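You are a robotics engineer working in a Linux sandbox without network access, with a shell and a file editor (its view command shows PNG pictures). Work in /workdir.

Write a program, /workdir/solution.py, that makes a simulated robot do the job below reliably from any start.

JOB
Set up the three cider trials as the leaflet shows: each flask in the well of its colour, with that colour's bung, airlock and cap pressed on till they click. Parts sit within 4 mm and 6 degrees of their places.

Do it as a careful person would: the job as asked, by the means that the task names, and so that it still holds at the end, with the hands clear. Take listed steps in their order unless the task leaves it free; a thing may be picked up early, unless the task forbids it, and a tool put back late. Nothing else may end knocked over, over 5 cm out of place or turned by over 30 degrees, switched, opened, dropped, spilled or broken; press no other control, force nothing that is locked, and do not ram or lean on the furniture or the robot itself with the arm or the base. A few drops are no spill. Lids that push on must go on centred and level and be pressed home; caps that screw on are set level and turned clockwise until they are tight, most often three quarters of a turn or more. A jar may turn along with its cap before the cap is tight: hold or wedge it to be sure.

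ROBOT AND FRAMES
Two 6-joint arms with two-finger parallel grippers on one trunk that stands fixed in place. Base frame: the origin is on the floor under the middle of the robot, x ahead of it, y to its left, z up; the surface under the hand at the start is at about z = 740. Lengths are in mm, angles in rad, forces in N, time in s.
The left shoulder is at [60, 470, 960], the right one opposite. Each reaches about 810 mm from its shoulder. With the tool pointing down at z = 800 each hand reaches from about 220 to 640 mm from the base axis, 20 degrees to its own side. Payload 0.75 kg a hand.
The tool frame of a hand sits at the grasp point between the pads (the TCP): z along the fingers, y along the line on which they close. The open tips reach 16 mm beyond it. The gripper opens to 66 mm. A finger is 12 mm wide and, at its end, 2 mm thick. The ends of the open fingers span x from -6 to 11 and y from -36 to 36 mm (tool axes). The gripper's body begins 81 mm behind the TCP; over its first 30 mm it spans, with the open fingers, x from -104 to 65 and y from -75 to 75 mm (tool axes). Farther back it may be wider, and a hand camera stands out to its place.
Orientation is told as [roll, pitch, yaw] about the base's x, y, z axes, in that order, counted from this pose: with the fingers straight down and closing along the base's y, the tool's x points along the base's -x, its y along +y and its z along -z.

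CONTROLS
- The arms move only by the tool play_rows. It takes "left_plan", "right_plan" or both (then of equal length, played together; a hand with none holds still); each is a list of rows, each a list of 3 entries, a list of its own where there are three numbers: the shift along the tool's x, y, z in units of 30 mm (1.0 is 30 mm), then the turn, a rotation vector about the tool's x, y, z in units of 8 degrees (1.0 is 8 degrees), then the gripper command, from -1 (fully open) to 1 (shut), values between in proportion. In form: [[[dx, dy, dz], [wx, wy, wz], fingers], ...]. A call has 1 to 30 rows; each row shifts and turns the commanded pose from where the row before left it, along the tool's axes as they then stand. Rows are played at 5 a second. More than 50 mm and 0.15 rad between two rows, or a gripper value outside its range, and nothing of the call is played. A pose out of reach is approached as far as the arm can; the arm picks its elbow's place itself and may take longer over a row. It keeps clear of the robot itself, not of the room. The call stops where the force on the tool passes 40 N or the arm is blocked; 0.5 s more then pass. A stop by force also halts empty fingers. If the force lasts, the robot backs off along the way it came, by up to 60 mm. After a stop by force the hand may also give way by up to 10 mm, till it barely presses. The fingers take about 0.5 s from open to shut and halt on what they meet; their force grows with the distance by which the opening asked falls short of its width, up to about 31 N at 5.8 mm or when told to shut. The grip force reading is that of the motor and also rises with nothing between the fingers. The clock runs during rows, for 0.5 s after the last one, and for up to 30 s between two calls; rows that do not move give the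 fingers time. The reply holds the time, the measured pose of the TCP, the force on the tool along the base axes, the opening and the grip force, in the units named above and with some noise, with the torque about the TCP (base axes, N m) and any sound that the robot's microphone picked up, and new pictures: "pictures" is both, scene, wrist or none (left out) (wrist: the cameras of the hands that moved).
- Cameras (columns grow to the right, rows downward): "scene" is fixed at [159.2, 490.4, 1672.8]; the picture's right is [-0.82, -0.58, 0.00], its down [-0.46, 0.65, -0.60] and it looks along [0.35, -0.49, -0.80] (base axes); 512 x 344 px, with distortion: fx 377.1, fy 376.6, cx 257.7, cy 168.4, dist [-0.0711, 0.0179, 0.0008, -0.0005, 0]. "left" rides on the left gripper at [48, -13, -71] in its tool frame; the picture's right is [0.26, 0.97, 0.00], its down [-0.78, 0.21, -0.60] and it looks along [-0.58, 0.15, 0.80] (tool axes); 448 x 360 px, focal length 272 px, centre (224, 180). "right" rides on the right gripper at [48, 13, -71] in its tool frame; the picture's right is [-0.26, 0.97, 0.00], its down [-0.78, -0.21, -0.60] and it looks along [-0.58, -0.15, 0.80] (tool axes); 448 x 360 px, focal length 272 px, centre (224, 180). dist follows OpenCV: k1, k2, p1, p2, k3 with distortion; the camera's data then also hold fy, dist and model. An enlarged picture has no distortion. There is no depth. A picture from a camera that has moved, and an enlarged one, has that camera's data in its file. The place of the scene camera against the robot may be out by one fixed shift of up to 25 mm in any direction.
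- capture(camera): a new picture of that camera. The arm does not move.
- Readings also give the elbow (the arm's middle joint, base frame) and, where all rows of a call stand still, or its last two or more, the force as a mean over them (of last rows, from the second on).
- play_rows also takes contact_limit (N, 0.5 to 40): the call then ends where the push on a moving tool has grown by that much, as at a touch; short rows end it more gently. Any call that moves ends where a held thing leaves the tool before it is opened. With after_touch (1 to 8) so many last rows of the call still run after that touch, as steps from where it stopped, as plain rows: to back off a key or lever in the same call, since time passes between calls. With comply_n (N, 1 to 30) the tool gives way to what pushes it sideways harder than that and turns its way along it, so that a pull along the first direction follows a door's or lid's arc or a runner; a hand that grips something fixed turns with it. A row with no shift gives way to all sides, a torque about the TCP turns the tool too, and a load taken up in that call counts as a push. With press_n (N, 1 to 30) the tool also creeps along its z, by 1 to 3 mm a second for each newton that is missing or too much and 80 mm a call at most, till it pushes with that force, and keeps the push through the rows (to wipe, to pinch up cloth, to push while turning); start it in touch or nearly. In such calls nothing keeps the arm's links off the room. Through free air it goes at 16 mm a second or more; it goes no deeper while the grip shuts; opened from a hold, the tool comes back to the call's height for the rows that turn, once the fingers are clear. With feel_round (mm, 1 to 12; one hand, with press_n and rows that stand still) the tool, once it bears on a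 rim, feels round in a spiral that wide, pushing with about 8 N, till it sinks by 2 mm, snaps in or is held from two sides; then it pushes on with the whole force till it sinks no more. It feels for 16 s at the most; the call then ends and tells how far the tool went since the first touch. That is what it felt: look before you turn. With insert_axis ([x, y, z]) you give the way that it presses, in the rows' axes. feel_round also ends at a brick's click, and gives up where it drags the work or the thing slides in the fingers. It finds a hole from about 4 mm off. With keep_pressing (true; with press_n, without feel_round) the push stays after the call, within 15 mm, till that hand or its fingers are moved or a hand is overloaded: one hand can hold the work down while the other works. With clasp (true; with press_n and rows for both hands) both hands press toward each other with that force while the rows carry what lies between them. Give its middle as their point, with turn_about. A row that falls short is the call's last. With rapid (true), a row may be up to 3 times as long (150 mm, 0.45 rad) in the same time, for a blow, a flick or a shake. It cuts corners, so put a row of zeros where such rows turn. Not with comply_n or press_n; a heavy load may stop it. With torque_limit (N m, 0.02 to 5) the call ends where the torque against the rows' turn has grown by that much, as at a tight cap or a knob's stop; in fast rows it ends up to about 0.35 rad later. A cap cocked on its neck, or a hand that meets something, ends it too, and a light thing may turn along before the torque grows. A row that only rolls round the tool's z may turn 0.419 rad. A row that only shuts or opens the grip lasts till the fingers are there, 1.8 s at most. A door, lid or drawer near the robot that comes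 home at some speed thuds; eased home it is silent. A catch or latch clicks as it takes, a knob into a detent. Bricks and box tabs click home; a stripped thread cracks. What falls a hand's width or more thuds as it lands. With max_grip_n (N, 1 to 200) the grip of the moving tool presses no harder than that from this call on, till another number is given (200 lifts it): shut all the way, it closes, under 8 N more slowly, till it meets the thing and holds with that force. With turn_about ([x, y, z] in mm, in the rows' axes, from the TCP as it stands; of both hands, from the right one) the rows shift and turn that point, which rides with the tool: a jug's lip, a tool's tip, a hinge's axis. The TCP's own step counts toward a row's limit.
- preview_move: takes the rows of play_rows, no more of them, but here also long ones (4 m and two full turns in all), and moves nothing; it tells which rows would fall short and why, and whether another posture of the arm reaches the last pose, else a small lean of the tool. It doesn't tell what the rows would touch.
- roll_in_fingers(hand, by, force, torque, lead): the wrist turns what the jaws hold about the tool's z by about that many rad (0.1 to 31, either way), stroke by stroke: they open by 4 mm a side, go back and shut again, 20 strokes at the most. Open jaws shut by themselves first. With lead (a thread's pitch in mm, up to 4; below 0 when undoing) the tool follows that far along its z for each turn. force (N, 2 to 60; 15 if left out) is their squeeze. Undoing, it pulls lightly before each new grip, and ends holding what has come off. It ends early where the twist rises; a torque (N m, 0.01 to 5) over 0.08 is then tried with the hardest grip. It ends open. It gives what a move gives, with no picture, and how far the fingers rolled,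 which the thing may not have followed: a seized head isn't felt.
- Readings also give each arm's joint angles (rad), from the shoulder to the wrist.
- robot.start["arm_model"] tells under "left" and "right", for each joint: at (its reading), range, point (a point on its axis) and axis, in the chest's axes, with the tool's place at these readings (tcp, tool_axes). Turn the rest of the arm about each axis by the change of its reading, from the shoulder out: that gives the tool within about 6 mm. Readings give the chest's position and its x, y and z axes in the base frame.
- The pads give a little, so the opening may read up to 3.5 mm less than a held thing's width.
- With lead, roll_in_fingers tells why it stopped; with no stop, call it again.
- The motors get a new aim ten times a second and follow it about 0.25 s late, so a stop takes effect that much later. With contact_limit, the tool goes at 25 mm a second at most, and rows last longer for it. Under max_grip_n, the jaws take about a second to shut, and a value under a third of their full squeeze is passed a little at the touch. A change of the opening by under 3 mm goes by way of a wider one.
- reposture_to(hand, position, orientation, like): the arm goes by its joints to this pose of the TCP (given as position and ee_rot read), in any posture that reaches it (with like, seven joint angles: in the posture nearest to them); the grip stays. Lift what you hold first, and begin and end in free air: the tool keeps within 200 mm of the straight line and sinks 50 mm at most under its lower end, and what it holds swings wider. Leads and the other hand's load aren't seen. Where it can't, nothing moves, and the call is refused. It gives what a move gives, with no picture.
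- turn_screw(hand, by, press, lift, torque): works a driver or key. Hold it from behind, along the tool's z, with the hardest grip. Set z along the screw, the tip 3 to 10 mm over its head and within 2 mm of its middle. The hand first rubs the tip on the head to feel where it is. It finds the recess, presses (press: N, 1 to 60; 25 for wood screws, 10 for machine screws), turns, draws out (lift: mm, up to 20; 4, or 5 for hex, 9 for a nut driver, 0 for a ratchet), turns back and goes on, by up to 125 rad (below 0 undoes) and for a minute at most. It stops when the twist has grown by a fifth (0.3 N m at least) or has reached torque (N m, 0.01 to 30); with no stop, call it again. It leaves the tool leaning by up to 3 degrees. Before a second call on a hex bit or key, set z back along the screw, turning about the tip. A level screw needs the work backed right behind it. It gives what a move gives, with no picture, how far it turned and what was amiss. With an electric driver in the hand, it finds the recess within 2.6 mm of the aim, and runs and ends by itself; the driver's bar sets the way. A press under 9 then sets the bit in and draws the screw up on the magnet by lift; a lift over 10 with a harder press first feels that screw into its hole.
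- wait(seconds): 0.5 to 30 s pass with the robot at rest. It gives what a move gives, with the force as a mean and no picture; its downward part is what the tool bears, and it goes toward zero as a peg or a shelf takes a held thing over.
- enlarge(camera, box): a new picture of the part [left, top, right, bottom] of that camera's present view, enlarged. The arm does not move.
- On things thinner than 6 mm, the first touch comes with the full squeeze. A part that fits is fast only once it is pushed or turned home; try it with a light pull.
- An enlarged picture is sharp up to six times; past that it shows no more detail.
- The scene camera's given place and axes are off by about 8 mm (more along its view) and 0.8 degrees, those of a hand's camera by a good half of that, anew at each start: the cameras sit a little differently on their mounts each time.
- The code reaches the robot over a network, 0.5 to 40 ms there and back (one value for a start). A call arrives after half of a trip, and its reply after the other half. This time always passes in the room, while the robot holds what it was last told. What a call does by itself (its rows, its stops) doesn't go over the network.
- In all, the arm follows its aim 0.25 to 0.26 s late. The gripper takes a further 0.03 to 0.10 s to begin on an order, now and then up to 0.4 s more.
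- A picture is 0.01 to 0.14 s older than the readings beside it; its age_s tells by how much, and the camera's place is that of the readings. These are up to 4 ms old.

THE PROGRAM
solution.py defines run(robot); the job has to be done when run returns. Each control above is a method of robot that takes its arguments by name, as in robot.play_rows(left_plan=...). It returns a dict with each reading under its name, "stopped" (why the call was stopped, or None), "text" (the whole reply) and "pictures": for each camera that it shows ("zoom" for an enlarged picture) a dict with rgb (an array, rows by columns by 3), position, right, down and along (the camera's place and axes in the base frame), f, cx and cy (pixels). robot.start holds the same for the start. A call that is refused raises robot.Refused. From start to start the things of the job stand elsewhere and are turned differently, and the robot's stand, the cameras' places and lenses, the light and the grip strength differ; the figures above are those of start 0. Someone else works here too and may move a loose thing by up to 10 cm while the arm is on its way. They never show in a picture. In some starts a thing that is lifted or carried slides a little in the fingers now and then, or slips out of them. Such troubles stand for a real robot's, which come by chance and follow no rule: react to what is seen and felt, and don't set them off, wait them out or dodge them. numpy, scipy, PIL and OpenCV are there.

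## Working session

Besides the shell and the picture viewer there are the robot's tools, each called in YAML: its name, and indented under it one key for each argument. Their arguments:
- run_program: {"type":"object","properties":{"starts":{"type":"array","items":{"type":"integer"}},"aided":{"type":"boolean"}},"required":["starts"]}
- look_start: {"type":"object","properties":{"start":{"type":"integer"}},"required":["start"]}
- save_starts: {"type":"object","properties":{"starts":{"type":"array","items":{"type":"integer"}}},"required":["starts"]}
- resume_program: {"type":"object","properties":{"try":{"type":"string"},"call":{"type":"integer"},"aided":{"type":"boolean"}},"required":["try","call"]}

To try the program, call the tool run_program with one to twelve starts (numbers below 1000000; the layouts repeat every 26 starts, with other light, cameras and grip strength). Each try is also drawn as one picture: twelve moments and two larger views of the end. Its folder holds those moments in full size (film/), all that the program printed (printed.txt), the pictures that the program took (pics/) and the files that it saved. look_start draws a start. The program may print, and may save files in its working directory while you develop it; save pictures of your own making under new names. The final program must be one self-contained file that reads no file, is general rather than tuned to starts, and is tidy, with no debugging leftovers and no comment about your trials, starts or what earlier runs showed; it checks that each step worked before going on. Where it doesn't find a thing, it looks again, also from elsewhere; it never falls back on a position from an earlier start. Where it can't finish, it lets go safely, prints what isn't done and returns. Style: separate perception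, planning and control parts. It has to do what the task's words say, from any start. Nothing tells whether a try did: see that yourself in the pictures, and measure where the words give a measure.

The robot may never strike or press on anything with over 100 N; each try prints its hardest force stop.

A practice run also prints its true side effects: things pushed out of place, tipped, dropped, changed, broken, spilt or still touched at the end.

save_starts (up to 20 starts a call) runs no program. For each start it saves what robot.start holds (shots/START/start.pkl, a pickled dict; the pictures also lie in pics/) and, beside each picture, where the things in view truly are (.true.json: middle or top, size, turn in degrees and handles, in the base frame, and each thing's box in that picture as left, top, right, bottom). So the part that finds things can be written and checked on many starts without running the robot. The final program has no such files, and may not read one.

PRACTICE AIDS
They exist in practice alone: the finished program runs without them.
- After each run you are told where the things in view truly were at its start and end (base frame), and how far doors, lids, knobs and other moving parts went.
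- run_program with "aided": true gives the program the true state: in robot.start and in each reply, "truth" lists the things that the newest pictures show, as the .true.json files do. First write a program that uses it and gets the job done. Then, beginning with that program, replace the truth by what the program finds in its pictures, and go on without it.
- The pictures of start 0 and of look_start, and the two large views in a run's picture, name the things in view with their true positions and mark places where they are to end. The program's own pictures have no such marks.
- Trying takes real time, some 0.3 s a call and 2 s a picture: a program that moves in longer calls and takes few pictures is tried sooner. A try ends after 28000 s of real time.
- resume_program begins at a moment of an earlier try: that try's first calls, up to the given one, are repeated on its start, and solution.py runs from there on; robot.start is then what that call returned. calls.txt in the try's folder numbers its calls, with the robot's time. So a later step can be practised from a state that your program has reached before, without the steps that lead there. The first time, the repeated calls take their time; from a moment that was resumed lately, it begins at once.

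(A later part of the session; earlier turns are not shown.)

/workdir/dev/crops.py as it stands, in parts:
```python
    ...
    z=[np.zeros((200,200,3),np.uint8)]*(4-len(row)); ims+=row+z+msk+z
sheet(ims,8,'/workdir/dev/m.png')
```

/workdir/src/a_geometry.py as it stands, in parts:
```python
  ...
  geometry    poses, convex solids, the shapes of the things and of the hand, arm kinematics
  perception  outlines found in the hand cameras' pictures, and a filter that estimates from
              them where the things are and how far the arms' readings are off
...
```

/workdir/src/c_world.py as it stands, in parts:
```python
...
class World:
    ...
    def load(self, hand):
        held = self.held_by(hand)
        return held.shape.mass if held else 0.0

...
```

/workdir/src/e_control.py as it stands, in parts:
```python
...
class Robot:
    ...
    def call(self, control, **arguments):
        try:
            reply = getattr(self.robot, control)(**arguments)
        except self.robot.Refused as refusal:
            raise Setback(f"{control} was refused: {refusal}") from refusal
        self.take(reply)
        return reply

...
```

run_program:
  starts: [14,1,4,7]
  aided: true

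```text
start 14: the program ran to its end; ended at 427 s after 278 calls; force stops 0; side effects: none; picture: runs/013_start14/film.png
truly, at the start (base frame, mm): sweet cider flask middle [370.0, -194.0, 805.0], turned -63.0 degrees; sharp cider flask middle [608.0, -291.0, 805.0], turned 54.0 degrees; bitter cider flask middle [446.0, -402.0, 805.0], turned -115.0 degrees; red bung middle [399.0, 273.0, 754.0], turned 152.0 degrees; red airlock middle [438.0, 192.0, 756.0], turned 174.0 degrees; red cap middle [380.0, 343.0, 748.0], turned -33.0 degrees; green bung middle [617.0, 147.0, 754.0], turned 18.0 degrees; green airlock middle [684.0, 305.0, 756.0], turned 170.0 degrees; green cap middle [316.0, -26.0, 748.0], turned 13.0 degrees; blue bung middle [279.0, 275.0, 754.0], turned 22.0 degrees; blue airlock middle [484.0, 331.0, 756.0], turned -179.0 degrees; blue cap middle [386.0, -46.0, 748.0], turned 87.0 degrees; airlock stand middle [595.0, 285.0, 750.0], turned -90.0 degrees
truly, at the end (base frame, mm): sweet cider flask middle [370.0, -195.0, 805.0], turned -63.0 degrees; sharp cider flask middle [494.0, -1.0, 815.0], turned 83.0 degrees; bitter cider flask middle [446.0, -402.0, 805.0], turned -115.0 degrees; red bung middle [399.0, 273.0, 754.0], turned 152.0 degrees; red airlock middle [438.0, 192.0, 756.0], turned 174.0 degrees; red cap middle [380.0, 343.0, 748.0], turned -33.0 degrees; green bung middle [535.0, 421.0, 754.0], turned -44.0 degrees; green airlock middle [281.0, 142.0, 756.0], turned 30.0 degrees; green cap middle [316.0, -26.0, 748.0], turned 13.0 degrees; blue bung middle [279.0, 275.0, 754.0], turned 22.0 degrees; blue airlock middle [484.0, 331.0, 756.0], turned -179.0 degrees; blue cap middle [386.0, -46.0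, 748.0], turned 87.0 degrees
Not done: the red flask is not in place; the right hand has no free path.
Not done: the blue flask is not in place; the right hand has no free path.
Not done: the green bung is not in place; the right hand has no free path.
Not done: the red bung is not in place; what it goes on is not there.
Not done: the blue bung is not in place; what it goes on is not there.
Not done: the green airlock is not in place; what it goes on is not there.
Not done: the red airlock is not in place; what it goes on is not there.
Not done: the blue airlock is not in place; what it goes on is not there.
Not done: the green cap is not in place; what it goes on is not there.
Not done: the red cap is not in place; what it goes on is not there.
Not done: the blue cap is not in place; what it goes on is not there.

start 1: the program crashed; ended at 362 s after 232 calls; force stops 0; side effects: none; picture: runs/013_start1/film.png
truly, at the start (base frame, mm): sweet cider flask middle [617.0, -402.0, 805.0], turned -85.0 degrees; sharp cider flask middle [327.0, 19.0, 805.0], turned 136.0 degrees; bitter cider flask middle [373.0, -252.0, 805.0], turned 56.0 degrees; red bung middle [680.0, 307.0, 754.0], turned -139.0 degrees; red airlock middle [310.0, 165.0, 756.0], turned -50.0 degrees; red cap middle [512.0, 452.0, 748.0], turned -11.0 degrees; green bung middle [512.0, 231.0, 754.0], turned -104.0 degrees; green airlock middle [460.0, 315.0, 756.0], turned 125.0 degrees; green cap middle [332.0, 260.0, 748.0], turned -57.0 degrees; blue bung middle [577.0, 152.0, 754.0], turned 95.0 degrees; blue airlock middle [274.0, 366.0, 756.0], turned 152.0 degrees; blue cap middle [414.0, 215.0, 748.0], turned -114.0 degrees; cider trial leaflet middle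 [728.0, -70.0, 873.0], turned -86.0 degrees; airlock stand middle [595.0, 285.0, 750.0], turned -90.0 degrees
truly, at the end (base frame, mm): sweet cider flask middle [495.0, 110.0, 815.0], turned 49.0 degrees; sharp cider flask middle [494.0, 0.0, 815.0], turned 152.0 degrees; bitter cider flask middle [482.0, -267.0, 805.0], turned 45.0 degrees; red bung middle [680.0, 307.0, 754.0], turned -139.0 degrees; red airlock middle [310.0, 165.0, 756.0], turned -50.0 degrees; red cap middle [512.0, 452.0, 748.0], turned -11.0 degrees; green bung middle [512.0, 231.0, 754.0], turned -104.0 degrees; green airlock middle [460.0, 315.0, 756.0], turned 125.0 degrees; green cap middle [332.0, 260.0, 748.0], turned -57.0 degrees; blue airlock middle [274.0, 366.0, 756.0], turned 152.0 degrees; blue cap middle [414.0, 215.0, 748.0], turned -114.0 degrees
Not done: the blue flask is not in place; the blue flask is not where it was.
Not done: the green bung is not in place; what it goes on is not there.
Not done: the red bung is not in place; what it goes on is not there.
Not done: the blue bung is not in place; what it goes on is not there.
Not done: the green airlock is not in place; what it goes on is not there.
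Not done: the red airlock is not in place; what it goes on is not there.
Not done: the blue airlock is not in place; what it goes on is not there.
Not done: the green cap is not in place; what it goes on is not there.
Not done: the red cap is not in place; what it goes on is not there.
Not done: the blue cap is not in place; what it goes on is not there.
Traceback (most recent call last):
  File "solution.py", line 2225, in run
    try: _run(robot)
         ~~~~^^^^^^^
  File "solution.py", line 2115, in run
    job.do()
    ~~~~~~^^
  File "solution.py", line 2051, in do
    self.persist(self.install, thing)
    ~~~~~~~~~~~~^^^^^^^^^^^^^^^^^^^^^
  File "solution.py", line 2057, in persist
    return action(*things)
  File "solution.py", line 2198, in g
    try: r=f(s,*a,**k)
           ~^^^^^^^^^^
  File "solution.py", line 2095, in install
    return self.skills.put_home(thing, transfer.bring)
           ~~~~~~~~~~~~~~~~~~~~^^^^^^^^^^^^^^^^^^^^^^^
  File "solution.py", line 2198, in g
    try: r=f(s,*a,**k)
           ~^^^^^^^^^^
  File "solution.py", line 2000, in put_home
    self.carry(thing, stance, depth + 30)
    ~~~~~~~~~~^^^^^^^^^^^^^^^^^^^^^^^^^^^
  File "solution.py", line 1930, in carry
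    self.sight_held(hand, [thing])
    ~~~~~~~~~~~~~~~^^^^^^^^^^^^^^^
  File "solution.py", line 1936, in sight_held
    self.look_closely(hand, things, margin=25)
    ~~~~~~~~~~~~~~~~~^^^^^^^^^^^^^^^^^^^^^^^^^
  File "solution.py", line 2172, in g
    r=f(s,*a,**k); note(f'[{len(REC.log)-1}]',fmt(s,r,*a,**k)); return r
                                              ~~~^^^^^^^^^^^^
TypeError: <lambda>() got an unexpected keyword argument 'margin'

start 4: the program crashed; ended at 1049 s after 679 calls; force stops 2, the hardest at 41 N; side effects: tf cap green is still touched; picture: runs/013_start4/film.png
truly, at the start (base frame, mm): sweet cider flask middle [349.0, -163.0, 805.0], turned -90.0 degrees; sharp cider flask middle [613.0, -277.0, 805.0], turned 81.0 degrees; bitter cider flask middle [400.0, -296.0, 805.0], turned 174.0 degrees; red bung middle [655.0, 227.0, 754.0], turned 122.0 degrees; red airlock middle [418.0, 286.0, 756.0], turned 101.0 degrees; red cap middle [455.0, 357.0, 748.0], turned -143.0 degrees; green bung middle [292.0, 31.0, 754.0], turned -62.0 degrees; green airlock middle [636.0, 424.0, 756.0], turned -10.0 degrees; green cap middle [534.0, 441.0, 748.0], turned -113.0 degrees; blue bung middle [321.0, 97.0, 754.0], turned -52.0 degrees; blue airlock middle [603.0, 340.0, 776.0], turned -141.0 degrees; blue cap middle [381.0, 82.0, 748.0], turned -88.0 degrees; airlock stand middle [586.0, 281.0, 750.0], turned -90.0 degrees
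truly, at the end (base frame, mm): sweet cider flask middle [494.0, 109.0, 815.0], turned -58.0 degrees; sharp cider flask middle [494.0, -1.0, 815.0], turned 103.0 degrees; bitter cider flask middle [494.0, -111.0, 815.0], turned -177.0 degrees; red bung middle [494.0, 109.0, 881.0], turned 145.0 degrees; red airlock middle [494.0, 109.0, 919.0], turned 43.0 degrees; red cap middle [455.0, 357.0, 748.0], turned -143.0 degrees; green bung middle [494.0, -1.0, 881.0], turned -85.0 degrees; green airlock middle [494.0, -1.0, 919.0], turned 34.0 degrees; green cap middle [319.0, 496.0, 1051.0], turned 56.0 degrees; blue bung middle [494.0, -111.0, 881.0], turned -70.0 degrees; blue airlock middle [494.0, -111.0, 919.0], turned -174.0 degrees; blue cap middle [381.0, 82.0, 748.0], turned -88.0 degrees
Not done: the green cap is not in place; what it goes on is not there.
Not done: the red cap is not in place; what it goes on is not there.
Not done: the blue cap is not in place; what it goes on is not there.
Traceback (most recent call last):
  File "solution.py", line 2225, in run
    try: _run(robot)
         ~~~~^^^^^^^
  File "solution.py", line 2115, in run
    job.do()
    ~~~~~~^^
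  File "solution.py", line 2051, in do
    self.persist(self.install, thing)
    ~~~~~~~~~~~~^^^^^^^^^^^^^^^^^^^^^
  File "solution.py", line 2057, in persist
    return action(*things)
  File "solution.py", line 2198, in g
    try: r=f(s,*a,**k)
           ~^^^^^^^^^^
  File "solution.py", line 2095, in install
    return self.skills.put_home(thing, transfer.bring)
           ~~~~~~~~~~~~~~~~~~~~^^^^^^^^^^^^^^^^^^^^^^^
  File "solution.py", line 2198, in g
    try: r=f(s,*a,**k)
           ~^^^^^^^^^^
  File "solution.py", line 2002, in put_home
    self.line_up(thing)
    ~~~~~~~~~~~~^^^^^^^
  File "solution.py", line 1966, in line_up
    self.watch(thing)
    ~~~~~~~~~~^^^^^^^
  File "solution.py", line 1952, in watch
    self.sight_held(watcher, pair)
    ~~~~~~~~~~~~~~~^^^^^^^^^^^^^^^
  File "solution.py", line 1936, in sight_held
    self.look_closely(hand, things, margin=25)
    ~~~~~~~~~~~~~~~~~^^^^^^^^^^^^^^^^^^^^^^^^^
  File "solution.py", line 2172, in g
    r=f(s,*a,**k); note(f'[{len(REC.log)-1}]',fmt(s,r,*a,**k)); return r
                                              ~~~^^^^^^^^^^^^
TypeError: <lambda>() got an unexpected keyword argument 'margin'

start 7: the program crashed; ended at 281 s after 171 calls; force stops 0; side effects: tf flask blue is still touched; tf flask blue does not stay where it was left; picture: runs/013_start7/film.png
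truly, at the start (base frame, mm): sweet cider flask middle [375.0, -391.0, 805.0], turned 94.0 degrees; sharp cider flask middle [574.0, -529.0, 805.0], turned -79.0 degrees; bitter cider flask middle [580.0, -366.0, 805.0], turned -140.0 degrees; red bung middle [463.0, 144.0, 754.0], turned -26.0 degrees; red airlock middle [625.0, -13.0, 756.0], turned 121.0 degrees; red cap middle [480.0, 371.0, 748.0], turned 175.0 degrees; green bung middle [282.0, 91.0, 754.0], turned -9.0 degrees; green airlock middle [575.0, 81.0, 756.0], turned -90.0 degrees; green cap middle [690.0, 167.0, 748.0], turned 94.0 degrees; blue bung middle [527.0, 308.0, 754.0], turned -154.0 degrees; blue airlock middle [728.0, 307.0, 756.0], turned 25.0 degrees; blue cap middle [391.0, -132.0, 748.0], turned -130.0 degrees; airlock stand middle [595.0, 185.0, 750.0], turned -90.0 degrees
truly, at the end (base frame, mm): sweet cider flask middle [495.0, 9.0, 815.0], turned 101.0 degrees; sharp cider flask middle [493.0, -100.0, 815.0], turned -26.0 degrees; bitter cider flask middle [511.0, -369.0, 850.0], turned -132.0 degrees; red bung middle [463.0, 144.0, 754.0], turned -26.0 degrees; red airlock middle [625.0, -13.0, 756.0], turned 121.0 degrees; red cap middle [480.0, 371.0, 748.0], turned 175.0 degrees; green airlock middle [575.0, 81.0, 756.0], turned -90.0 degrees; green cap middle [302.0, -190.0, 748.0], turned 48.0 degrees; blue airlock middle [728.0, 307.0, 756.0], turned 25.0 degrees; cider trial leaflet middle [760.0, -143.0, 873.0], turned -90.0 degrees
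ion.py", line 2051, in do
    self.persist(self.install, thing)
    ~~~~~~~~~~~~^^^^^^^^^^^^^^^^^^^^^
  File "solution.py", line 2057, in persist
    return action(*things)
  File "solution.py", line 2198, in g
    try: r=f(s,*a,**k)
           ~^^^^^^^^^^
  File "solution.py", line 2095, in install
    return self.skills.put_home(thing, transfer.bring)
           ~~~~~~~~~~~~~~~~~~~~^^^^^^^^^^^^^^^^^^^^^^^
  File "solution.py", line 2198, in g
    try: r=f(s,*a,**k)
           ~^^^^^^^^^^
  File "solution.py", line 2000, in put_home
    self.carry(thing, stance, depth + 30)
    ~~~~~~~~~~^^^^^^^^^^^^^^^^^^^^^^^^^^^
  File "solution.py", line 1930, in carry
    self.sight_held(hand, [thing])
    ~~~~~~~~~~~~~~~^^^^^^^^^^^^^^^
  File "solution.py", line 1936, in sight_held
    self.look_closely(hand, things, margin=25)
    ~~~~~~~~~~~~~~~~~^^^^^^^^^^^^^^^^^^^^^^^^^
  File "solution.py", line 2172, in g
    r=f(s,*a,**k); note(f'[{len(REC.log)-1}]',fmt(s,r,*a,**k)); return r
                                              ~~~^^^^^^^^^^^^
TypeError: <lambda>() got an unexpected keyword argument 'margin'

During handling of the above exception, another exception occurred:

Traceback (most recent call last):
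  File "solution.py", line 2225, in run
    try: _run(robot)
         ~~~~^^^^^^^
  File "solution.py", line 2117, in run
    job.finish()
    ~~~~~~~~~~^^
  File "solution.py", line 2101, in finish
    self.empty_hands()
    ~~~~~~~~~~~~~~~~^^
  File "solution.py", line 2077, in empty_hands
    self.skills.set_down(thing, stance)
    ~~~~~~~~~~~~~~~~~~~~^^^^^^^^^^^^^^^
  File "solution.py", line 2198, in g
    try: r=f(s,*a,**k)
           ~^^^^^^^^^^
  File "solution.py", line 2015, in set_down
    self.carry(thing, stance, 40)
    ~~~~~~~~~~^^^^^^^^^^^^^^^^^^^
  File "solution.py", line 1930, in carry
    self.sight_held(hand, [thing])
    ~~~~~~~~~~~~~~~^^^^^^^^^^^^^^^
  File "solution.py", line 1936, in sight_held
    self.look_closely(hand, things, margin=25)
    ~~~~~~~~~~~~~~~~~^^^^^^^^^^^^^^^^^^^^^^^^^
  File "solution.py", line 2172, in g
    r=f(s,*a,**k); note(f'[{len(REC.log)-1}]',fmt(s,r,*a,**k)); return r
                                              ~~~^^^^^^^^^^^^
TypeError: <lambda>() got an unexpected keyword argument 'margin'
```

```bash
cd /workdir; sed -i 's/lambda s,r,h,ts:f.close/lambda s,r,h,ts,**k:f'"'"'close/' dev/rec.py; for s in 14 1 4 7; do echo "--- $s"; grep -E "SETBACK|END|===|survey|set_down|heard|^take|^put_home" runs/013_start$s/notes.txt | cut -c1-170 | uniq | head -70; done
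```

```text
--- 14
survey 16 93s rf:3 gf:4 bf:5 rb:7 ra:5@-1 rc:6 gb:6 ga:6@1 gc:4 bb:6 ba:5@1 bc:4 ws:7 True
CHECKPOINT survey after call 37
take green airlock left cost 2.48 open 30 at [682. 263. 756.] z [ 0.45 -0.08 -0.89]
set_down green airlock at [270. 176. 756.]
=== install green flask t=135s
take green flask right cost 0.16 open 66 at [ 609. -296.  740.] z [ 0.33  0.09 -0.94]
put_home green flask cost 0.29 open 66 z [ 0.24  0.24 -0.94]
=== install red flask t=216s
take red flask right cost 0.85 open 66 at [ 371. -197.  740.] z [-0.27 -0.65 -0.71]
put_home red flask cost 0.64 open 66 z [ 0.43  0.56 -0.71]
[100] SETBACK in put_home: the right hand has no free path
=== install red flask t=250s
set_down red flask at [ 360. -214.  740.]
[101] SETBACK in set_down: the right hand has no free path
set_down red flask at [ 360. -214.  740.]
[101] SETBACK in set_down: the right hand has no free path
set_down red flask at [ 360. -214.  740.]
[101] SETBACK in set_down: the right hand has no free path
take red flask right cost 0.88 open 66 at [ 372. -199.  783.] z [-0.7  -0.   -0.71]
[102] SETBACK in take: the right hand has no free path
=== install red flask t=259s
set_down red flask at [ 360. -214.  740.]
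[103] SETBACK in set_down: the right hand has no free path
set_down red flask at [ 360. -214.  740.]
[103] SETBACK in set_down: the right hand has no free path
set_down red flask at [ 360. -214.  740.]
[103] SETBACK in set_down: the right hand has no free path
take red flask right cost 0.88 open 66 at [ 372. -198.  788.] z [-0.7  -0.   -0.71]
[104] SETBACK in take: the right hand has no free path
=== install red flask t=264s
set_down red flask at [ 360. -214.  740.]
[105] SETBACK in set_down: the right hand has no free path
set_down red flask at [ 360. -214.  740.]
[105] SETBACK in set_down: the right hand has no free path
set_down red flask at [ 360. -214.  740.]
[105] SETBACK in set_down: the right hand has no free path
take red flask right cost 0.88 open 66 at [ 372. -198.  789.] z [-0.7   0.   -0.71]
[106] SETBACK in take: the right hand has no free path
=== install red flask t=268s
set_down red flask at [ 360. -214.  740.]
[107] SETBACK in set_down: the right hand has no free path
set_down red flask at [ 360. -214.  740.]
[107] SETBACK in set_down: the right hand has no free path
set_down red flask at [ 360. -214.  740.]
[107] SETBACK in set_down: the right hand has no free path
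take red flask right cost 0.88 open 66 at [ 373. -197.  790.] z [-0.7   0.   -0.71]
[108] SETBACK in take: the right hand has no free path
=== install red flask t=273s
set_down red flask at [ 360. -214.  740.]
[109] SETBACK in set_down: the right hand has no free path
set_down red flask at [ 360. -214.  740.]
[109] SETBACK in set_down: the right hand has no free path
set_down red flask at [ 360. -214.  740.]
[109] SETBACK in set_down: the right hand has no free path
take red flask right cost 0.88 open 66 at [ 373. -197.  790.] z [-0.7   0.   -0.71]
[110] SETBACK in take: the right hand has no free path
=== install red flask t=277s
set_down red flask at [ 360. -214.  740.]
[111] SETBACK in set_down: the right hand has no free path
set_down red flask at [ 360. -214.  740.]
[111] SETBACK in set_down: the right hand has no free path
set_down red flask at [ 360. -214.  740.]
[111] SETBACK in set_down: the right hand has no free path
take red flask right cost 0.87 open 66 at [ 374. -197.  791.] z [-0.7   0.   -0.72]
[112] SETBACK in take: the right hand has no free path
set_down red flask at [ 360. -214.  740.]
[113] SETBACK in set_down: the right hand has no free path
set_down red flask at [ 360. -214.  740.]
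[113] SETBACK in set_down: the right hand has no free path
set_down red flask at [ 360. -214.  740.]
--- 1
survey 15 79s rf:7 gf:8 bf:5 rb:12 ra:9@1 rc:12 gb:10 ga:11@0 gc:9 bb:10 ba:9@1 bc:9 ws:11 True
CHECKPOINT survey after call 34
take blue bung left cost 0.13 open 48 at [570. 158. 740.] z [ 0.17  0.   -0.98]
set_down blue bung at [300. -84. 740.]
=== install green flask t=122s
take green flask left cost 0.15 open 66 at [320.  23. 740.] z [ 0.17 -0.3  -0.94]
put_home green flask cost 0.28 open 66 z [ 0.24 -0.24 -0.94]
=== install red flask t=198s
take red flask right cost 0.95 open 66 at [ 616. -395.  740.] z [ 0.09 -0.7  -0.71]
put_home red flask cost 0.74 open 66 z [ 0.43  0.56 -0.71]
[101] SETBACK in put_home: the right hand has no free path
=== install red flask t=230s
set_down red flask at [ 570. -414.  740.]
take red flask right cost 0.93 open 66 at [ 569. -415.  740.] z [-0.19 -0.68 -0.71]
put_home red flask cost 0.74 open 66 z [ 0.43  0.56 -0.71]
[120] SETBACK in put_home: the right hand has no free path
=== install red flask t=261s
set_down red flask at [ 570. -414.  740.]
take red flask right cost 0.93 open 66 at [ 569. -413.  740.] z [-0.19 -0.68 -0.71]
put_home red flask cost 0.74 open 66 z [ 0.43  0.56 -0.71]
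[140] SETBACK in put_home: the right hand has no free path
=== install red flask t=298s
set_down red flask at [ 570. -414.  740.]
take red flask right cost 0.93 open 66 at [ 570. -412.  740.] z [-0.18 -0.68 -0.71]
put_home red flask cost 0.74 open 66 z [ 0.43  0.56 -0.71]
[159] SETBACK in put_home: the right hand has no free path
=== install red flask t=327s
set_down red flask at [ 570. -414.  740.]
take red flask right cost 0.93 open 66 at [ 569. -414.  740.] z [-0.19 -0.68 -0.71]
put_home red flask cost 0.74 open 66 z [ 0.43  0.56 -0.71]
=== install blue flask t=424s
take blue flask right cost 0.10 open 66 at [ 370. -248.  740.] z [ 0.  0. -1.]
[206] SETBACK in take: the blue flask is not where it was
=== install blue flask t=438s
take blue flask right cost 0.10 open 66 at [ 370. -247.  741.] z [ 0.  0. -1.]
put_home blue flask cost 0.12 open 66 z [-0.  0. -1.]
set_down blue flask at [ 480. -264.  740.]
END 463s cpu 66s 233 calls; relay bb | 101:the right hand has no free path | relay rf | 120:the right hand has no free path | relay rf | 140:the right hand has no free pa
--- 4
survey 34 161s rf:1 gf:2 blue flask:MISSING rb:1 ra:1@0 rc:1 gb:1 ga:1@-1 gc:0 bb:1 blue airlock:MISSING bc:1 ws:1 True
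CHECKPOINT survey after call 68
=== install green flask t=432s
take green flask right cost 0.16 open 66 at [ 614. -277.  740.] z [ 0.32  0.13 -0.94]
put_home green flask cost 0.33 open 66 z [ 0.25  0.24 -0.94]
=== install red flask t=501s
take red flask left cost 0.34 open 66 at [ 351. -163.  740.] z [ 0.22 -0.53 -0.82]
put_home red flask cost 0.62 open 66 z [ 0.46 -0.35 -0.82]
[227] heard None stopped stopped in row 6 (left hand): the arm was blocked; the commanded pose is now the measured one
[227] SETBACK in put_home: the left hand was stopped: stopped in row 6 (left hand): the arm was blocked; the commanded pose is now the measured one
=== install red flask t=526s
set_down red flask at [ 330. -120.  740.]
[231] heard None stopped stopped in row 3 (left hand): the arm was blocked; the commanded pose is now the measured one
[231] SETBACK in set_down: the left hand was stopped: stopped in row 3 (left hand): the arm was blocked; the commanded pose is now the measured one
set_down red flask at [ 330. -120.  740.]
take red flask left cost 0.19 open 66 at [ 328. -113.  740.] z [ 0.13 -0.32 -0.94]
put_home red flask cost 0.27 open 66 z [ 0.28 -0.21 -0.94]
=== install blue flask t=624s
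take blue flask right cost 0.10 open 66 at [ 403. -297.  740.] z [ 0.  0. -1.]
put_home blue flask cost 0.12 open 66 z [ 0.  0. -1.]
=== install green bung t=691s
take green bung right cost 0.12 open 66 at [292.  31. 740.] z [ 0.13  0.32 -0.94]
put_home green bung cost 0.88 open 66 z [ 0.24  0.24 -0.94]
[335] heard snap stopped None
=== install red bung t=772s
take red bung left cost 0.10 open 66 at [656. 228. 740.] z [ 0.32 -0.13 -0.94]
put_home red bung cost 0.78 open 66 z [ 0.28 -0.2  -0.94]
[428] heard None stopped stopped in row 2 (left hand): the force on the tool passed its limit at 41 N (the readings are from after the stop); the commanded pose is now th
[428] SETBACK in press: the left hand was stopped: stopped in row 2 (left hand): the force on the tool passed its limit at 41 N (the readings are from after the stop); th
=== install red bung t=926s
set_down red bung at [360. 181. 740.]
take red bung left cost 0.06 open 66 at [359. 179. 740.] z [ 0. -0. -1.]
put_home red bung cost 0.53 open 66 z [ 0.  0. -1.]
[467] heard snap stopped None
=== install blue bung t=984s
take blue bung right cost 0.08 open 48 at [322.  98. 740.] z [ 0.1   0.24 -0.97]
put_home blue bung cost 0.66 open 66 z [ 0.21  0.16 -0.97]
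[500] heard snap stopped None
=== install green airlock t=1024s
take green airlock left cost 0.99 open 46 at [643. 462. 756.] z [ 0.23  0.6  -0.76]
[512] heard None stopped stopped in row 3 (left hand): the force on the tool passed its limit at 40 N (the readings are from after the stop); the commanded pose is now th
[512] SETBACK in take: the left hand was stopped: stopped in row 3 (left hand): the force on the tool passed its limit at 40 N (the readings are from after the stop); the
=== install green airlock t=1041s
take green airlock left cost 1.46 open 46 at [644. 462. 756.] z [ 0.26  0.59 -0.77]
put_home green airlock cost 1.06 open 66 z [ 0.54 -0.55 -0.64]
[550] heard snap stopped None
=== install red airlock t=1122s
take red airlock left cost 1.07 open 46 at [382. 279. 756.] z [-0.75 -0.15 -0.65]
put_home red airlock cost 1.20 open 66 z [ 0.46 -0.45 -0.77]
[583] heard snap stopped None
=== install blue airlock t=1176s
take blue airlock left cost 1.98 open 30 at [661. 325. 756.] z [ 0.15 -0.08 -0.98]
set_down blue airlock at [320. 330. 756.]
take blue airlock left cost 0.26 open 66 at [321. 331. 756.] z [-0.55  0.33 -0.77]
put_home blue airlock cost 0.69 open 46 z [ 0.47 -0.61 -0.64]
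[651] heard snap stopped None
=== install green cap t=1291s
take green cap left cost 0.65 open 66 at [535. 442. 740.] z [-0.48 -0.13 -0.87]
put_home green cap cost 0.42 open 66 z [ 0.35 -0.36 -0.87]
END 1357s cpu 259s 680 calls; 227:the left hand was stopped: stopped in row 6 (left hand): the arm was blocked; the commanded pose is now the measured one | relay rf | 23
--- 7
survey 28 136s rf:2 green flask:MISSING blue flask:MISSING rb:2 ra:2@0 rc:3 gb:2 ga:2@0 gc:2 bb:3 ba:5@-3 bc:1 ws:2 True
CHECKPOINT survey after call 55
take blue bung left cost 0.05 open 66 at [530. 309. 740.] z [-0.  0. -1.]
set_down blue bung at [360. -10. 740.]
take green cap left cost 1.00 open 66 at [692. 166. 740.] z [ 0.56 -0.43 -0.71]
set_down green cap at [ 300. -190.  740.]
=== install green flask t=228s
take green flask right cost 0.10 open 66 at [ 573. -530.  740.] z [ 0.09 -0.01 -1.  ]
put_home green flask cost 0.13 open 66 z [ 0.07  0.06 -1.  ]
=== install red flask t=290s
take red flask right cost 0.48 open 66 at [ 373. -391.  740.] z [ 0.33  0.26 -0.91]
put_home red flask cost 0.39 open 66 z [ 0.3  0.3 -0.9]
=== install blue flask t=352s
take blue flask right cost 0.09 open 66 at [ 579. -367.  740.] z [ 0.  0. -1.]
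put_home blue flask cost 0.09 open 66 z [ 0.  0. -1.]
set_down blue flask at [ 510. -371.  740.]
    self.skills.set_down(thing, stance)
  File "solution.py", line 2015, in set_down
END 375s cpu 57s 172 calls; relay bb | relay gc | relay bf | CRASH
```

```bash
cd /workdir && f=runs/013_start4/notes.txt; awk '/survey 34/,/install green flask/' $f | cut -c1-150 | head -30; echo ...; awk '/install red flask/{c++} c==1' $f | cut -c1-200 | tail -12;  awk '/install red flask/{c++} c==2' $f | cut -c1-200 | head -12
```

```text
survey 34 161s rf:1 gf:2 blue flask:MISSING rb:1 ra:1@0 rc:1 gb:1 ga:1@-1 gc:0 bb:1 blue airlock:MISSING bc:1 ws:1 True
CHECKPOINT survey after call 68
[69] travel left n=1 to [242.  62. 995.] z [-0.01 -0.41 -0.91] off [ 1.51  1.67 -4.84] [0.65 0.05 0.17]
[70] around left gw+ bw- rf+
[71] travel left n=1 to [ 479.   58. 1002.] z [-0.03 -0.42 -0.91] off [-0.84 -2.36  1.57] [-0.15  0.01 -0.12]
[72] around left gw+ bw- gf+ rf+ ba+
[73] travel left n=1 to [403. 140. 999.] z [-0.01 -0.09 -1.  ] off [ 3.44  0.02 -1.33] [-0.27  0.34  0.09]
[74] around left gw+ rw+ bw- gf+ rf- gb+ bb+ ba+ bc+
[75] travel left n=1 to [ 238.  -19. 1061.] z [-0.03 -0.42 -0.91] off [-1.61  1.48  0.61] [-0.03 -0.31 -0.15]
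[77] around left bw+ gf+ rf-
[78] travel left n=1 to [ 238.  -20. 1063.] z [ 0.3 -0.3 -0.9] off [-1.96  0.39  2.64] [-0.22 -0.17  0.15]
[81] around left gw+ rw+ bw- gf-
[82] travel right n=1 to [ 331. -498. 1059.] z [ 0.01 -0.   -1.  ] off [ 0.73  2.39 -1.1 ] [-0.04 -0.38 -0.03]
[83] travel left n=1 to [ 396.  -23. 1062.] z [ 0.07 -0.42 -0.9 ] off [-4.09 -2.62  1.66] [-0.2  -0.17 -0.39]
[84] around left bw+ gf- ba+
[85] travel left n=1 to [ 479.  140. 1001.] z [-0.   -0.09 -1.  ] off [-0.66 -0.44  0.79] [-0.12  0.42 -0.01]
[88] around left gw+ rw+ bw- gf+ gb+ bb+ ba+ bc+
[89] travel left n=1 to [ 480.  141. 1000.] z [ 0.   -0.09 -1.  ] off [ 0.11  1.45 -0.04] [ 0.09 -0.    0.07]
[91] around left gw+ rw+ bw- gf+ gb+ bb+ ba+ bc+
[92] travel left n=1 to [ 318.  221. 1000.] z [-0.02 -0.42 -0.91] off [-1.91  1.43  0.42] [ 0.29 -0.17  0.2 ]
[94] around left gw+ rw+ rf+ gb+ bb+ ba- bc+
[95] travel left n=1 to [239.  64. 998.] z [-0.01 -0.42 -0.91] off [-0.89  3.53 -1.67] [0.3  0.33 0.06]
[97] around left gw+ bw- rf+ ba-
[98] travel left n=1 to [ 242.  137. 1001.] z [ 0.03 -0.43 -0.9 ] off [ 1.86 -3.33  0.76] [-0.67 -0.48 -0.22]
[99] around left gw+ rw+ rf+ gb+ bb+ bc+
[100] travel left n=1 to [ 479.   61. 1002.] z [-0.02 -0.42 -0.91] off [-1.44  1.22  1.93] [-0.2  -0.56 -0.24]
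[101] around left gw+ bw- gf+ rf+ ba+
[102] travel left n=1 to [ 241.  -19. 1001.] z [ 0.03 -0.08 -1.  ] off [0.89 0.73 0.78] [ 0.25  0.24 -0.19]
[104] around left gw+ gf+ rf- gb+ bc+
[105] travel left n=1 to [ 239.  -19. 1058.] z [ 0.3  -0.3  -0.91] off [-1.12  0.97 -1.62] [ 0.08 -0.04 -0.31]
...
[220] travel left n=2 to [ 353. -165.  902.] z [ 0.22 -0.53 -0.82] off [1.7  0.1  1.42] [-0.34  0.16  0.27]
[221] slide left off [ 0.39 -0.5  -2.33] [ 0.23 -0.22 -0.39] F [-0.2  1.9  0.8] 
[222] slide left off [ 0.18  0.65 -4.19] [ 0.23 -0.22 -0.29] F [0.  0.7 1. ] 
[223] slide left off [-0.99  0.96 -2.37] [0.38 0.54 0.35] F [-2.2  3.3  0.4] 
[224] slide left off [ 0.3  -0.75 -0.58] [-0.15 -0.01  0.17] F [ 2.4 -5.1 -1. ] 
[225] open left 0 -> 34.4
[226] slide left off [ -1.34   0.76 -14.91] [ 0.91  0.58 -0.18] F [-0.3 -2.2 -7.3] 
put_home red flask cost 0.62 open 66 z [ 0.46 -0.35 -0.82]
[227] heard None stopped stopped in row 6 (left hand): the arm was blocked; the commanded pose is now the measured one
[227] SETBACK in put_home: the left hand was stopped: stopped in row 6 (left hand): the arm was blocked; the commanded pose is now the measured one
[228] slide left off [-8.57 -5.18 -4.26] [ 0.27  0.24 -0.57] F [-5.   8.1 -5.3] 
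[229] open right 66 -> 66.0
=== install red flask t=526s
CHECKPOINT 229_red_flask after call 229
set_down red flask at [ 330. -120.  740.]
[230] travel left n=1 to [ 325. -121.  857.] z [ 0.19 -0.49 -0.85] off [ -6.06   0.24 -42.92] [ 3.13  1.62 -0.83]
[231] heard None stopped stopped in row 3 (left hand): the arm was blocked; the commanded pose is now the measured one
[231] SETBACK in set_down: the left hand was stopped: stopped in row 3 (left hand): the arm was blocked; the commanded pose is now the measured one
set_down red flask at [ 330. -120.  740.]
[232] travel left n=1 to [ 329. -118.  879.] z [ 0.2  -0.5  -0.84] off [ -2.13   3.53 -21.07] [ 1.92  1.09 -0.2 ]
[233] slide left off [ 0.93 -0.4   5.24] [-0.07 -0.29  0.06] F [ 0.9 -0.8 -3.9] 
[234] slide left off [0.39 0.76 2.21] [-0.41 -0.36  0.01] F [ 0.3 -0.8 -3.8] 
[235] slide left off [-1.03  2.63 -1.89] [ 0.5   0.12 -0.1 ] F [-0.8  2.1  4.9] {'push': 4.924}
[236] open left 66 -> 65.7
```

```bash
cd /workdir && f=runs/013_start4/notes.txt; awk '/put_home red bung/{c++} c==1' $f | cut -c1-215 | head -75
```

```text
put_home red bung cost 0.78 open 66 z [ 0.28 -0.2  -0.94]
[356] travel right n=1 to [ 329. -498. 1057.] z [ 0.01 -0.01 -1.  ] off [-1.13  1.54 -2.59] [-0.36 -0.31  0.21]
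[357] travel left n=2 to [497. 109. 945.] z [ 0.28 -0.2  -0.94] off [-0.03  0.47  0.32] [ 0.08 -0.41 -0.07]
[358] close left red bung=True  red bung: est-true [ 1.68  0.57 -0.92] tilt est 1.3 true 1 over seat [ 3.81 -1.97 50.01] true rel [  3.  -2. 117.] est rel [  3.48  -1.81 116.  ]
[359] slide left off [-1.88  0.02  2.32] [-0.34 -0.45  0.23] F [0.8 0.7 0.9] 
[360] travel right n=2 to [393. -31. 879.] z [ 0.25  0.43 -0.87] off [-1.2  -0.45 -0.66] [ 0.18  0.33 -0.23]
[361] around right gw+ rw+ gf+ rf+ gb+ rb+ bb+ gc+ bc+
[362] close right red bung=True | red flask=True  red bung: est-true [2.12 1.82 0.16] tilt est 0.5 true 0 over seat [-1.61  1.16 29.66] true rel [-3.  0. 96.] est rel [-1.71  1.04 95.66]
[363] travel right n=1 to [293.  22. 963.] z [ 0.43  0.25 -0.87] off [ 0.72 -2.21 -3.08] [-0.12  0.33  0.05]
[364] around right gw+ rw+ bw+ gf+ rf+ bf- gb+ rb- ra+ ba- bc+ ws+
[365] close right red bung=True | red flask=True  red bung: est-true [ 0.55  0.17 -0.41] tilt est 0.5 true 0 over seat [-2.95 -0.27 28.14] true rel [-3.  0. 95.] est rel [-3.09 -0.36 94.14]
[366] slide left off [-2.63 -1.66 -4.6 ] [ 0.21  0.82 -0.16] F [-3.4  2.9 -1. ] 
[367] close right red bung=True | red flask=True  red bung: est-true [ 0.87  0.08 -0.04] tilt est 0.8 true 1 over seat [-2.92 -1.22 18.49] true rel [-3. -1. 85.] est rel [-2.79 -1.43 84.49]
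[368] slide left off [ 0.66  0.33 -0.17] [ 0.03  0.27 -0.02] F [ 0.8 -2.2 -1.4] 
[369] slide left off [ 0.79  1.6  -2.79] [ 0.14 -0.18  0.  ] F [ 1.1 -0.6  1.7] {'pace': 6}
[370] slide left off [0.79 0.09 3.21] [-0.01 -0.36  0.11] F [-1.1  2.   9. ] {'pace': 6}
[371] slide left off [ 1.19 -0.41  3.31] [-0.24 -0.4   0.11] F [-2.6  2.5 11.1] {'pace': 6}
lower red bung True [ 1.39 -0.52  3.32] clicked False
[372] slide left off [0.58 0.51 1.37] [ 0.03 -0.04 -0.11] F [-1.6  2.  14.5] {'push': 3}
[373] slide left off [0.54 0.8  1.05] [-0.37 -0.25  0.17] F [-0.9  2.3 16.6] {'push': 6}
[374] slide left off [0.68 0.92 0.92] [-0.17  0.09  0.27] F [-1.3  3.6 19.7] {'push': 9}
[375] slide left off [0.92 0.81 0.71] [-0.29 -0.05 -0.  ] F [-0.3  1.5 30. ] {'push': 12}
[376] slide left off [0.86 0.81 0.7 ] [-0.13 -0.2   0.19] F [ 1.6  0.  33.3] {'push': 15}
[377] slide left off [0.79 0.91 0.59] [-0.14 -0.21  0.11] F [ 1.5  1.2 37.6] {'push': 18}
[378] slide left off [0.62 1.11 0.57] [-0.17 -0.06  0.42] F [ 1.9  0.8 37.3] {'push': 22}
[379] slide left off [-0.09 -0.73  0.38] [ 0.19 -0.1   0.03] F [-3.9  6.8 15.9] 
press red bung False [0.62 0.41 2.46]
[380] slide left off [ -3.7   -1.44 -16.54] [ 1.24  1.5  -0.3 ] F [ 0.6  0.1 -1.5] 
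[381] slide left off [-2.87 -3.05 -2.22] [ 0.03  0.19 -0.09] F [ 3.7 -4.3  0.1] 
[382] travel right n=1 to [269.   9. 896.] z [ 0.43  0.26 -0.86] off [-0.12  0.1   0.16] [ 0.43 -0.03  0.14]
[384] around right gw+ rw+ gf+ rf+ gb+ rb+ bb+ bc+ ws+
[385] close right red bung=True | red flask=True  red bung: est-true [1.85 1.61 0.41] tilt est 1.2 true 0 over seat [-2.55 -2.81 27.97] true rel [-4. -4. 94.] est rel [-2.93 -2.84 93.96]
[386] travel right n=1 to [ 473.  -68. 1030.] z [ 0.22  0.84 -0.5 ] off [-1.57  1.59  0.45] [ 0.18  0.06 -0.09]
[387] around right gw+ rw+ bw+ gf- rf- bf+ gb+ rb+ bb+ ra+ bc+ ws+
[388] close right red bung=True | red flask=False  red bung: est-true [ 0.73  0.6  -0.62] tilt est 0.6 true 0 over seat [-3.91 -3.92 28.96] true rel [-4. -4. 96.] est rel [-4.15 -3.99 94.96]
[389] slide left off [-3.35 -3.09 -0.28] [ 0.09 -0.1  -0.69] F [-3.3  2.2  0.2] 
[390] close right red bung=True | red flask=False  red bung: est-true [ 0.92  0.32 -0.02] tilt est 0.3 true 1 over seat [-2.85 -3.1  22.56] true rel [-3. -3. 89.] est rel [-2.95 -3.27 88.56]
[391] slide left off [ 0.34 -0.16  0.3 ] [0.06 0.06 0.02] F [-0.2 -0.4  0.4] 
[392] slide left off [ 0.45 -0.36 -0.66] [ 0.06  0.06 -0.01] F [-0.3 -0.3  1.6] {'pace': 6}
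[393] slide left off [ 0.96  0.13 -1.52] [-0.09 -0.12 -0.06] F [-0.2 -0.2  2.9] {'pace': 6}
[394] slide left off [1.16 0.03 3.13] [-0.09 -0.12 -0.  ] F [-1.1  2.3  7.5] {'pace': 6}
[395] slide left off [ 1.96 -0.97  3.54] [-0.41 -0.52 -0.  ] F [-1.3  1.6 11.5] {'pace': 6}
lower red bung True [ 2.21 -1.17  3.57] clicked False
[396] slide left off [1.01 0.13 1.53] [-0.42 -0.52 -0.  ] F [ 1.7 -0.7 13. ] {'push': 3}
[397] slide left off [1.05 0.31 1.52] [-0.36 -0.43  0.11] F [ 3.7 -1.8 16.4] {'push': 6}
[398] slide left off [0.89 0.58 1.4 ] [-0.24 -0.1   0.6 ] F [ 2.8 -0.6 19.8] {'push': 9}
[399] slide left off [0.63 0.83 1.29] [-0.14  0.03  0.4 ] F [ 5.5 -3.3 23.1] {'push': 12}
[400] slide left off [0.56 0.97 1.08] [-0.28  0.12  0.4 ] F [ 7.1 -3.1 27.1] {'push': 15}
[401] slide left off [0.59 1.1  0.87] [-0.16  0.01  0.28] F [ 4.9 -3.4 32.5] {'push': 18}
[402] slide left off [0.61 1.22 0.76] [-0.12 -0.04  0.3 ] F [ 4.5 -2.3 37.9] {'push': 22}
[403] slide left off [-0.25 -0.35  0.41] [ 0.1  -0.13 -0.05] F [-1.9  3.1 14.3] 
press red bung False [0.45 0.87 2.67]
[404] slide left off [ -5.8    1.45 -18.54] [ 1.85  1.98 -0.75] F [ 0.5  2.2 -1.6] 
[405] slide left off [-2.26 -0.89 -4.51] [ 0.68  0.3  -0.51] F [ 0.8 -0.4 -2. ] 
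[407] travel right n=1 to [395. -32. 878.] z [ 0.25  0.43 -0.87] off [ 1.1  -1.46  1.53] [ 0.14  0.38 -0.38]
[408] around right gw+ rw+ gf+ rf+ gb+ rb+ bb+ gc+ bc+
[409] close right red bung=True | red flask=True  red bung: est-true [1.59 2.43 0.17] tilt est 0.6 true 0 over seat [-0.84 -1.59 28.75] true rel [-1. -3. 95.] est rel [-0.87 -1.93 94.75]
[410] travel right n=1 to [251.  70. 896.] z [ 0.48  0.13 -0.87] off [-1.17 -2.33 -0.81] [-0.37  0.14  0.61]
[412] around right gw+ rw+ gf+ rf+ gb+ rb+ bb+ bc+ ws+
[413] close right red bung=True | red flask=True  red bung: est-true [ 1.31  0.74 -0.36] tilt est 0.5 true 0 over seat [-0.6  -3.28 30.3 ] true rel [-1. -3. 97.] est rel [-0.8  -3.27 96.3 ]
[414] slide left off [-1.25 -3.65  2.48] [-0.46 -0.34 -0.6 ] F [-0.6 -0.6  0.5] 
[415] close right red bung=True | red flask=True  red bung: est-true [ 1.95  1.01 -0.63] tilt est 0.9 true 0 over seat [-0.9  -4.09 25.  ] true rel [-2. -4. 92.] est rel [-1.15 -3.96 91.  ]
[416] slide left off [-1.28 -1.82 -0.79] [-0.04  0.   -0.12] F [-0.4  0.4  0. ] 
[417] slide left off [ 0.02  0.38 -0.2 ] [ 0.12  0.02 -0.09] F [-0.5 -0.1 -0.4] 
[418] slide left off [ 0.81 -0.05 -1.35] [ 0.19  0.11 -0.01] F [ 0.1 -1.1  0.2] {'pace': 6}
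[419] slide left off [ 0.41 -0.09 -1.41] [-0.18 -0.1   0.17] F [ 2.9 -1.5  0.6] {'pace': 6}
[420] slide left off [ 0.51 -0.09  2.85] [-0.21 -0.23 -0.04] F [-1.6  2.4  5.4] {'pace': 6}
[421] slide left off [ 0.91 -0.09  2.95] [-0.17 -0.26  0.02] F [-1.7  1.9 10. ] {'pace': 6}
lower red bung True [ 1.04 -0.17  2.96] clicked False
[422] slide left off [ 0.78 -0.05  1.45] [-0.13 -0.3   0.  ] F [ 0.7 -0.3 14. ] {'push': 3}
[423] slide left off [0.76 0.01 1.35] [-0.02 -0.39  0.09] F [ 1.5 -1.4 15.9] {'push': 6}
[424] slide left off [ 0.65 -0.02  1.34] [ 0.06 -0.32 -0.11] F [ 2.4 -1.2 19.4] {'push': 9}
[425] slide left off [0.23 0.16 1.23] [ 0.06 -0.18 -0.26] F [ 3.1 -1.5 23.2] {'push': 12}
[426] slide left off [ 0.52 -0.07  1.02] [-0.05 -0.24 -0.31] F [ 5.1 -4.1 31. ] {'push': 15}
[427] slide left off [0.51 0.11 0.91] [-0.05 -0.25 -0.  ] F [ 7.6 -6.9 36. ] {'push': 18}
```

```bash
cd /workdir && f=runs/013_start4/notes.txt; awk '/install red bung/{c++} c==1' $f | cut -c1-215 | head -20; awk '/install green airlock/{c++} c==1' $f | cut -c1-215 | head -20; cat > dev/pic.py <<'EOF'
# pic.py run out cols call... : montage of the pictures of those calls
import sys,pickle,numpy as np,cv2
log=pickle.load(open(f'/workdir/runs/{sys.argv[1]}/log.pkl','rb')); cols=int(sys.argv[2]); ims=[]
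for c in map(int,sys.argv[3:]):
    p=log[c][2].get('pictures') or {}
    for k,v in p.items():
        im=cv2.resize(np.ascontiguousarray(v['rgb'][...,::-1]),(448,360)); cv2.putText(im,f'{c} {log[c][1].get("camera")}',(4,14),0,0.5,(0,255,255)); ims.append(im)
while len(ims)%cols: ims.append(np.zeros_like(ims[0]))
cv2.imwrite('/workdir/dev/m.png',np.vstack([np.hstack(ims[i:i+cols]) for i in range(0,len(ims),cols)]))
EOF
python dev/pic.py 013_start4 3 358 362 365 367 388 413
```

```text
=== install red bung t=772s
CHECKPOINT 339_red_bung after call 339
[340] travel left n=4 to [652. 228. 812.] z [ 0.23 -0.13 -0.97] off [-1.18  1.14  0.12] [ 0.14 -0.25 -0.32]
[341] around left rb+
[342] close left red bung=True  red bung: est-true [1.26 0.64 0.52] tilt est 0.0 true 0 over seat [ 160.11  118.28 -126.56] true rel [160. 118. -61.] est rel [160.06 118.26 -60.56]
take red bung left cost 0.10 open 66 at [656. 228. 740.] z [ 0.32 -0.13 -0.94]
[343] open left 66 -> 65.8
[344] travel left n=1 to [656. 228. 807.] z [ 0.3  -0.13 -0.95] off [-1.19  1.14 -7.16] [ 0.28  1.   -0.07]
[346] slide left off [0.99 0.6  4.28] [-0.18 -0.54  0.04] F [0.4 0.5 1.4] 
[348] slide left off [-0.69  0.04 -1.81] [ 0.07 -0.16  0.17] F [-3.7  2.1  0.7] 
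[349] slide left off [-1.19  0.24 -1.36] [ 0.12 -0.05  0.17] F [-4.1  1.8  1. ] 
[350] slide left off [-0.59  0.06 -1.47] [0.14 0.13 0.15] F [-5.7  2.7  2. ] 
[351] slide left off [ 1.19 -3.33  4.09] [-0.54  0.07 -0.58] F [-5.1  1.9 -0.1] 
[352] slide left off [ 1.82 -0.52 -0.91] [ 0.05 -0.46 -0.08] F [ 5.8 -2.7 -0.9] 
[353] slide left off [-3.16  1.68 -6.53] [ 0.5   0.53 -0.19] F [-0.2 -0.1 -1.6] 
[354] open left 0 -> 31.8
[355] slide left off [-1.38  0.8  -2.81] [0.27 0.57 0.03] F [ 1.9  0.5 -2.1] 
put_home red bung cost 0.78 open 66 z [ 0.28 -0.2  -0.94]
[356] travel right n=1 to [ 329. -498. 1057.] z [ 0.01 -0.01 -1.  ] off [-1.13  1.54 -2.59] [-0.36 -0.31  0.21]
[357] travel left n=2 to [497. 109. 945.] z [ 0.28 -0.2  -0.94] off [-0.03  0.47  0.32] [ 0.08 -0.41 -0.07]
=== install green airlock t=1024s
CHECKPOINT 504_green_airlock after call 504
[505] travel left n=2 to [634. 430. 795.] z [ 0.19  0.68 -0.7 ] off [-0.11 -2.24  2.17] [ 0.08 -0.42 -0.43]
[506] around left ga+
[507] close left green airlock=True  green airlock: est-true [0.19 0.8  0.13] tilt est 89.3 true 90 over seat [ 147.4   462.52 -125.52] true rel [ 142.  425. -125.] est rel [ 140.67  425.12 -125.03]
take green airlock left cost 0.99 open 46 at [643. 462. 756.] z [ 0.23  0.6  -0.76]
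[508] open left 46 -> 45.6
[509] travel left n=2 to [631. 411. 800.] z [ 0.23  0.6  -0.77] off [-1.29  0.93 -3.2 ] [-0.07  0.31 -0.08]
[510] slide left off [0.74 1.62 4.6 ] [ 0.46 -0.15 -0.25] F [-4.7  3.3  6.9] 
[511] slide left off [ 8.    6.03 17.32] [ 0.62 -1.55 -0.17] F [-2.5  4.  18.2] 
[512] heard None stopped stopped in row 3 (left hand): the force on the tool passed its limit at 40 N (the readings are from after the stop); the commanded pose is now the measured one
[512] SETBACK in take: the left hand was stopped: stopped in row 3 (left hand): the force on the tool passed its limit at 40 N (the readings are from after the stop); the commanded pose is now the measured one
[513] slide left off [-2.04  0.31 -4.36] [-0.01  0.67  0.17] F [ 4.  -1.1 -1.9] 
[514] open left 66 -> 65.2
[515] open right 66 -> 65.5
```

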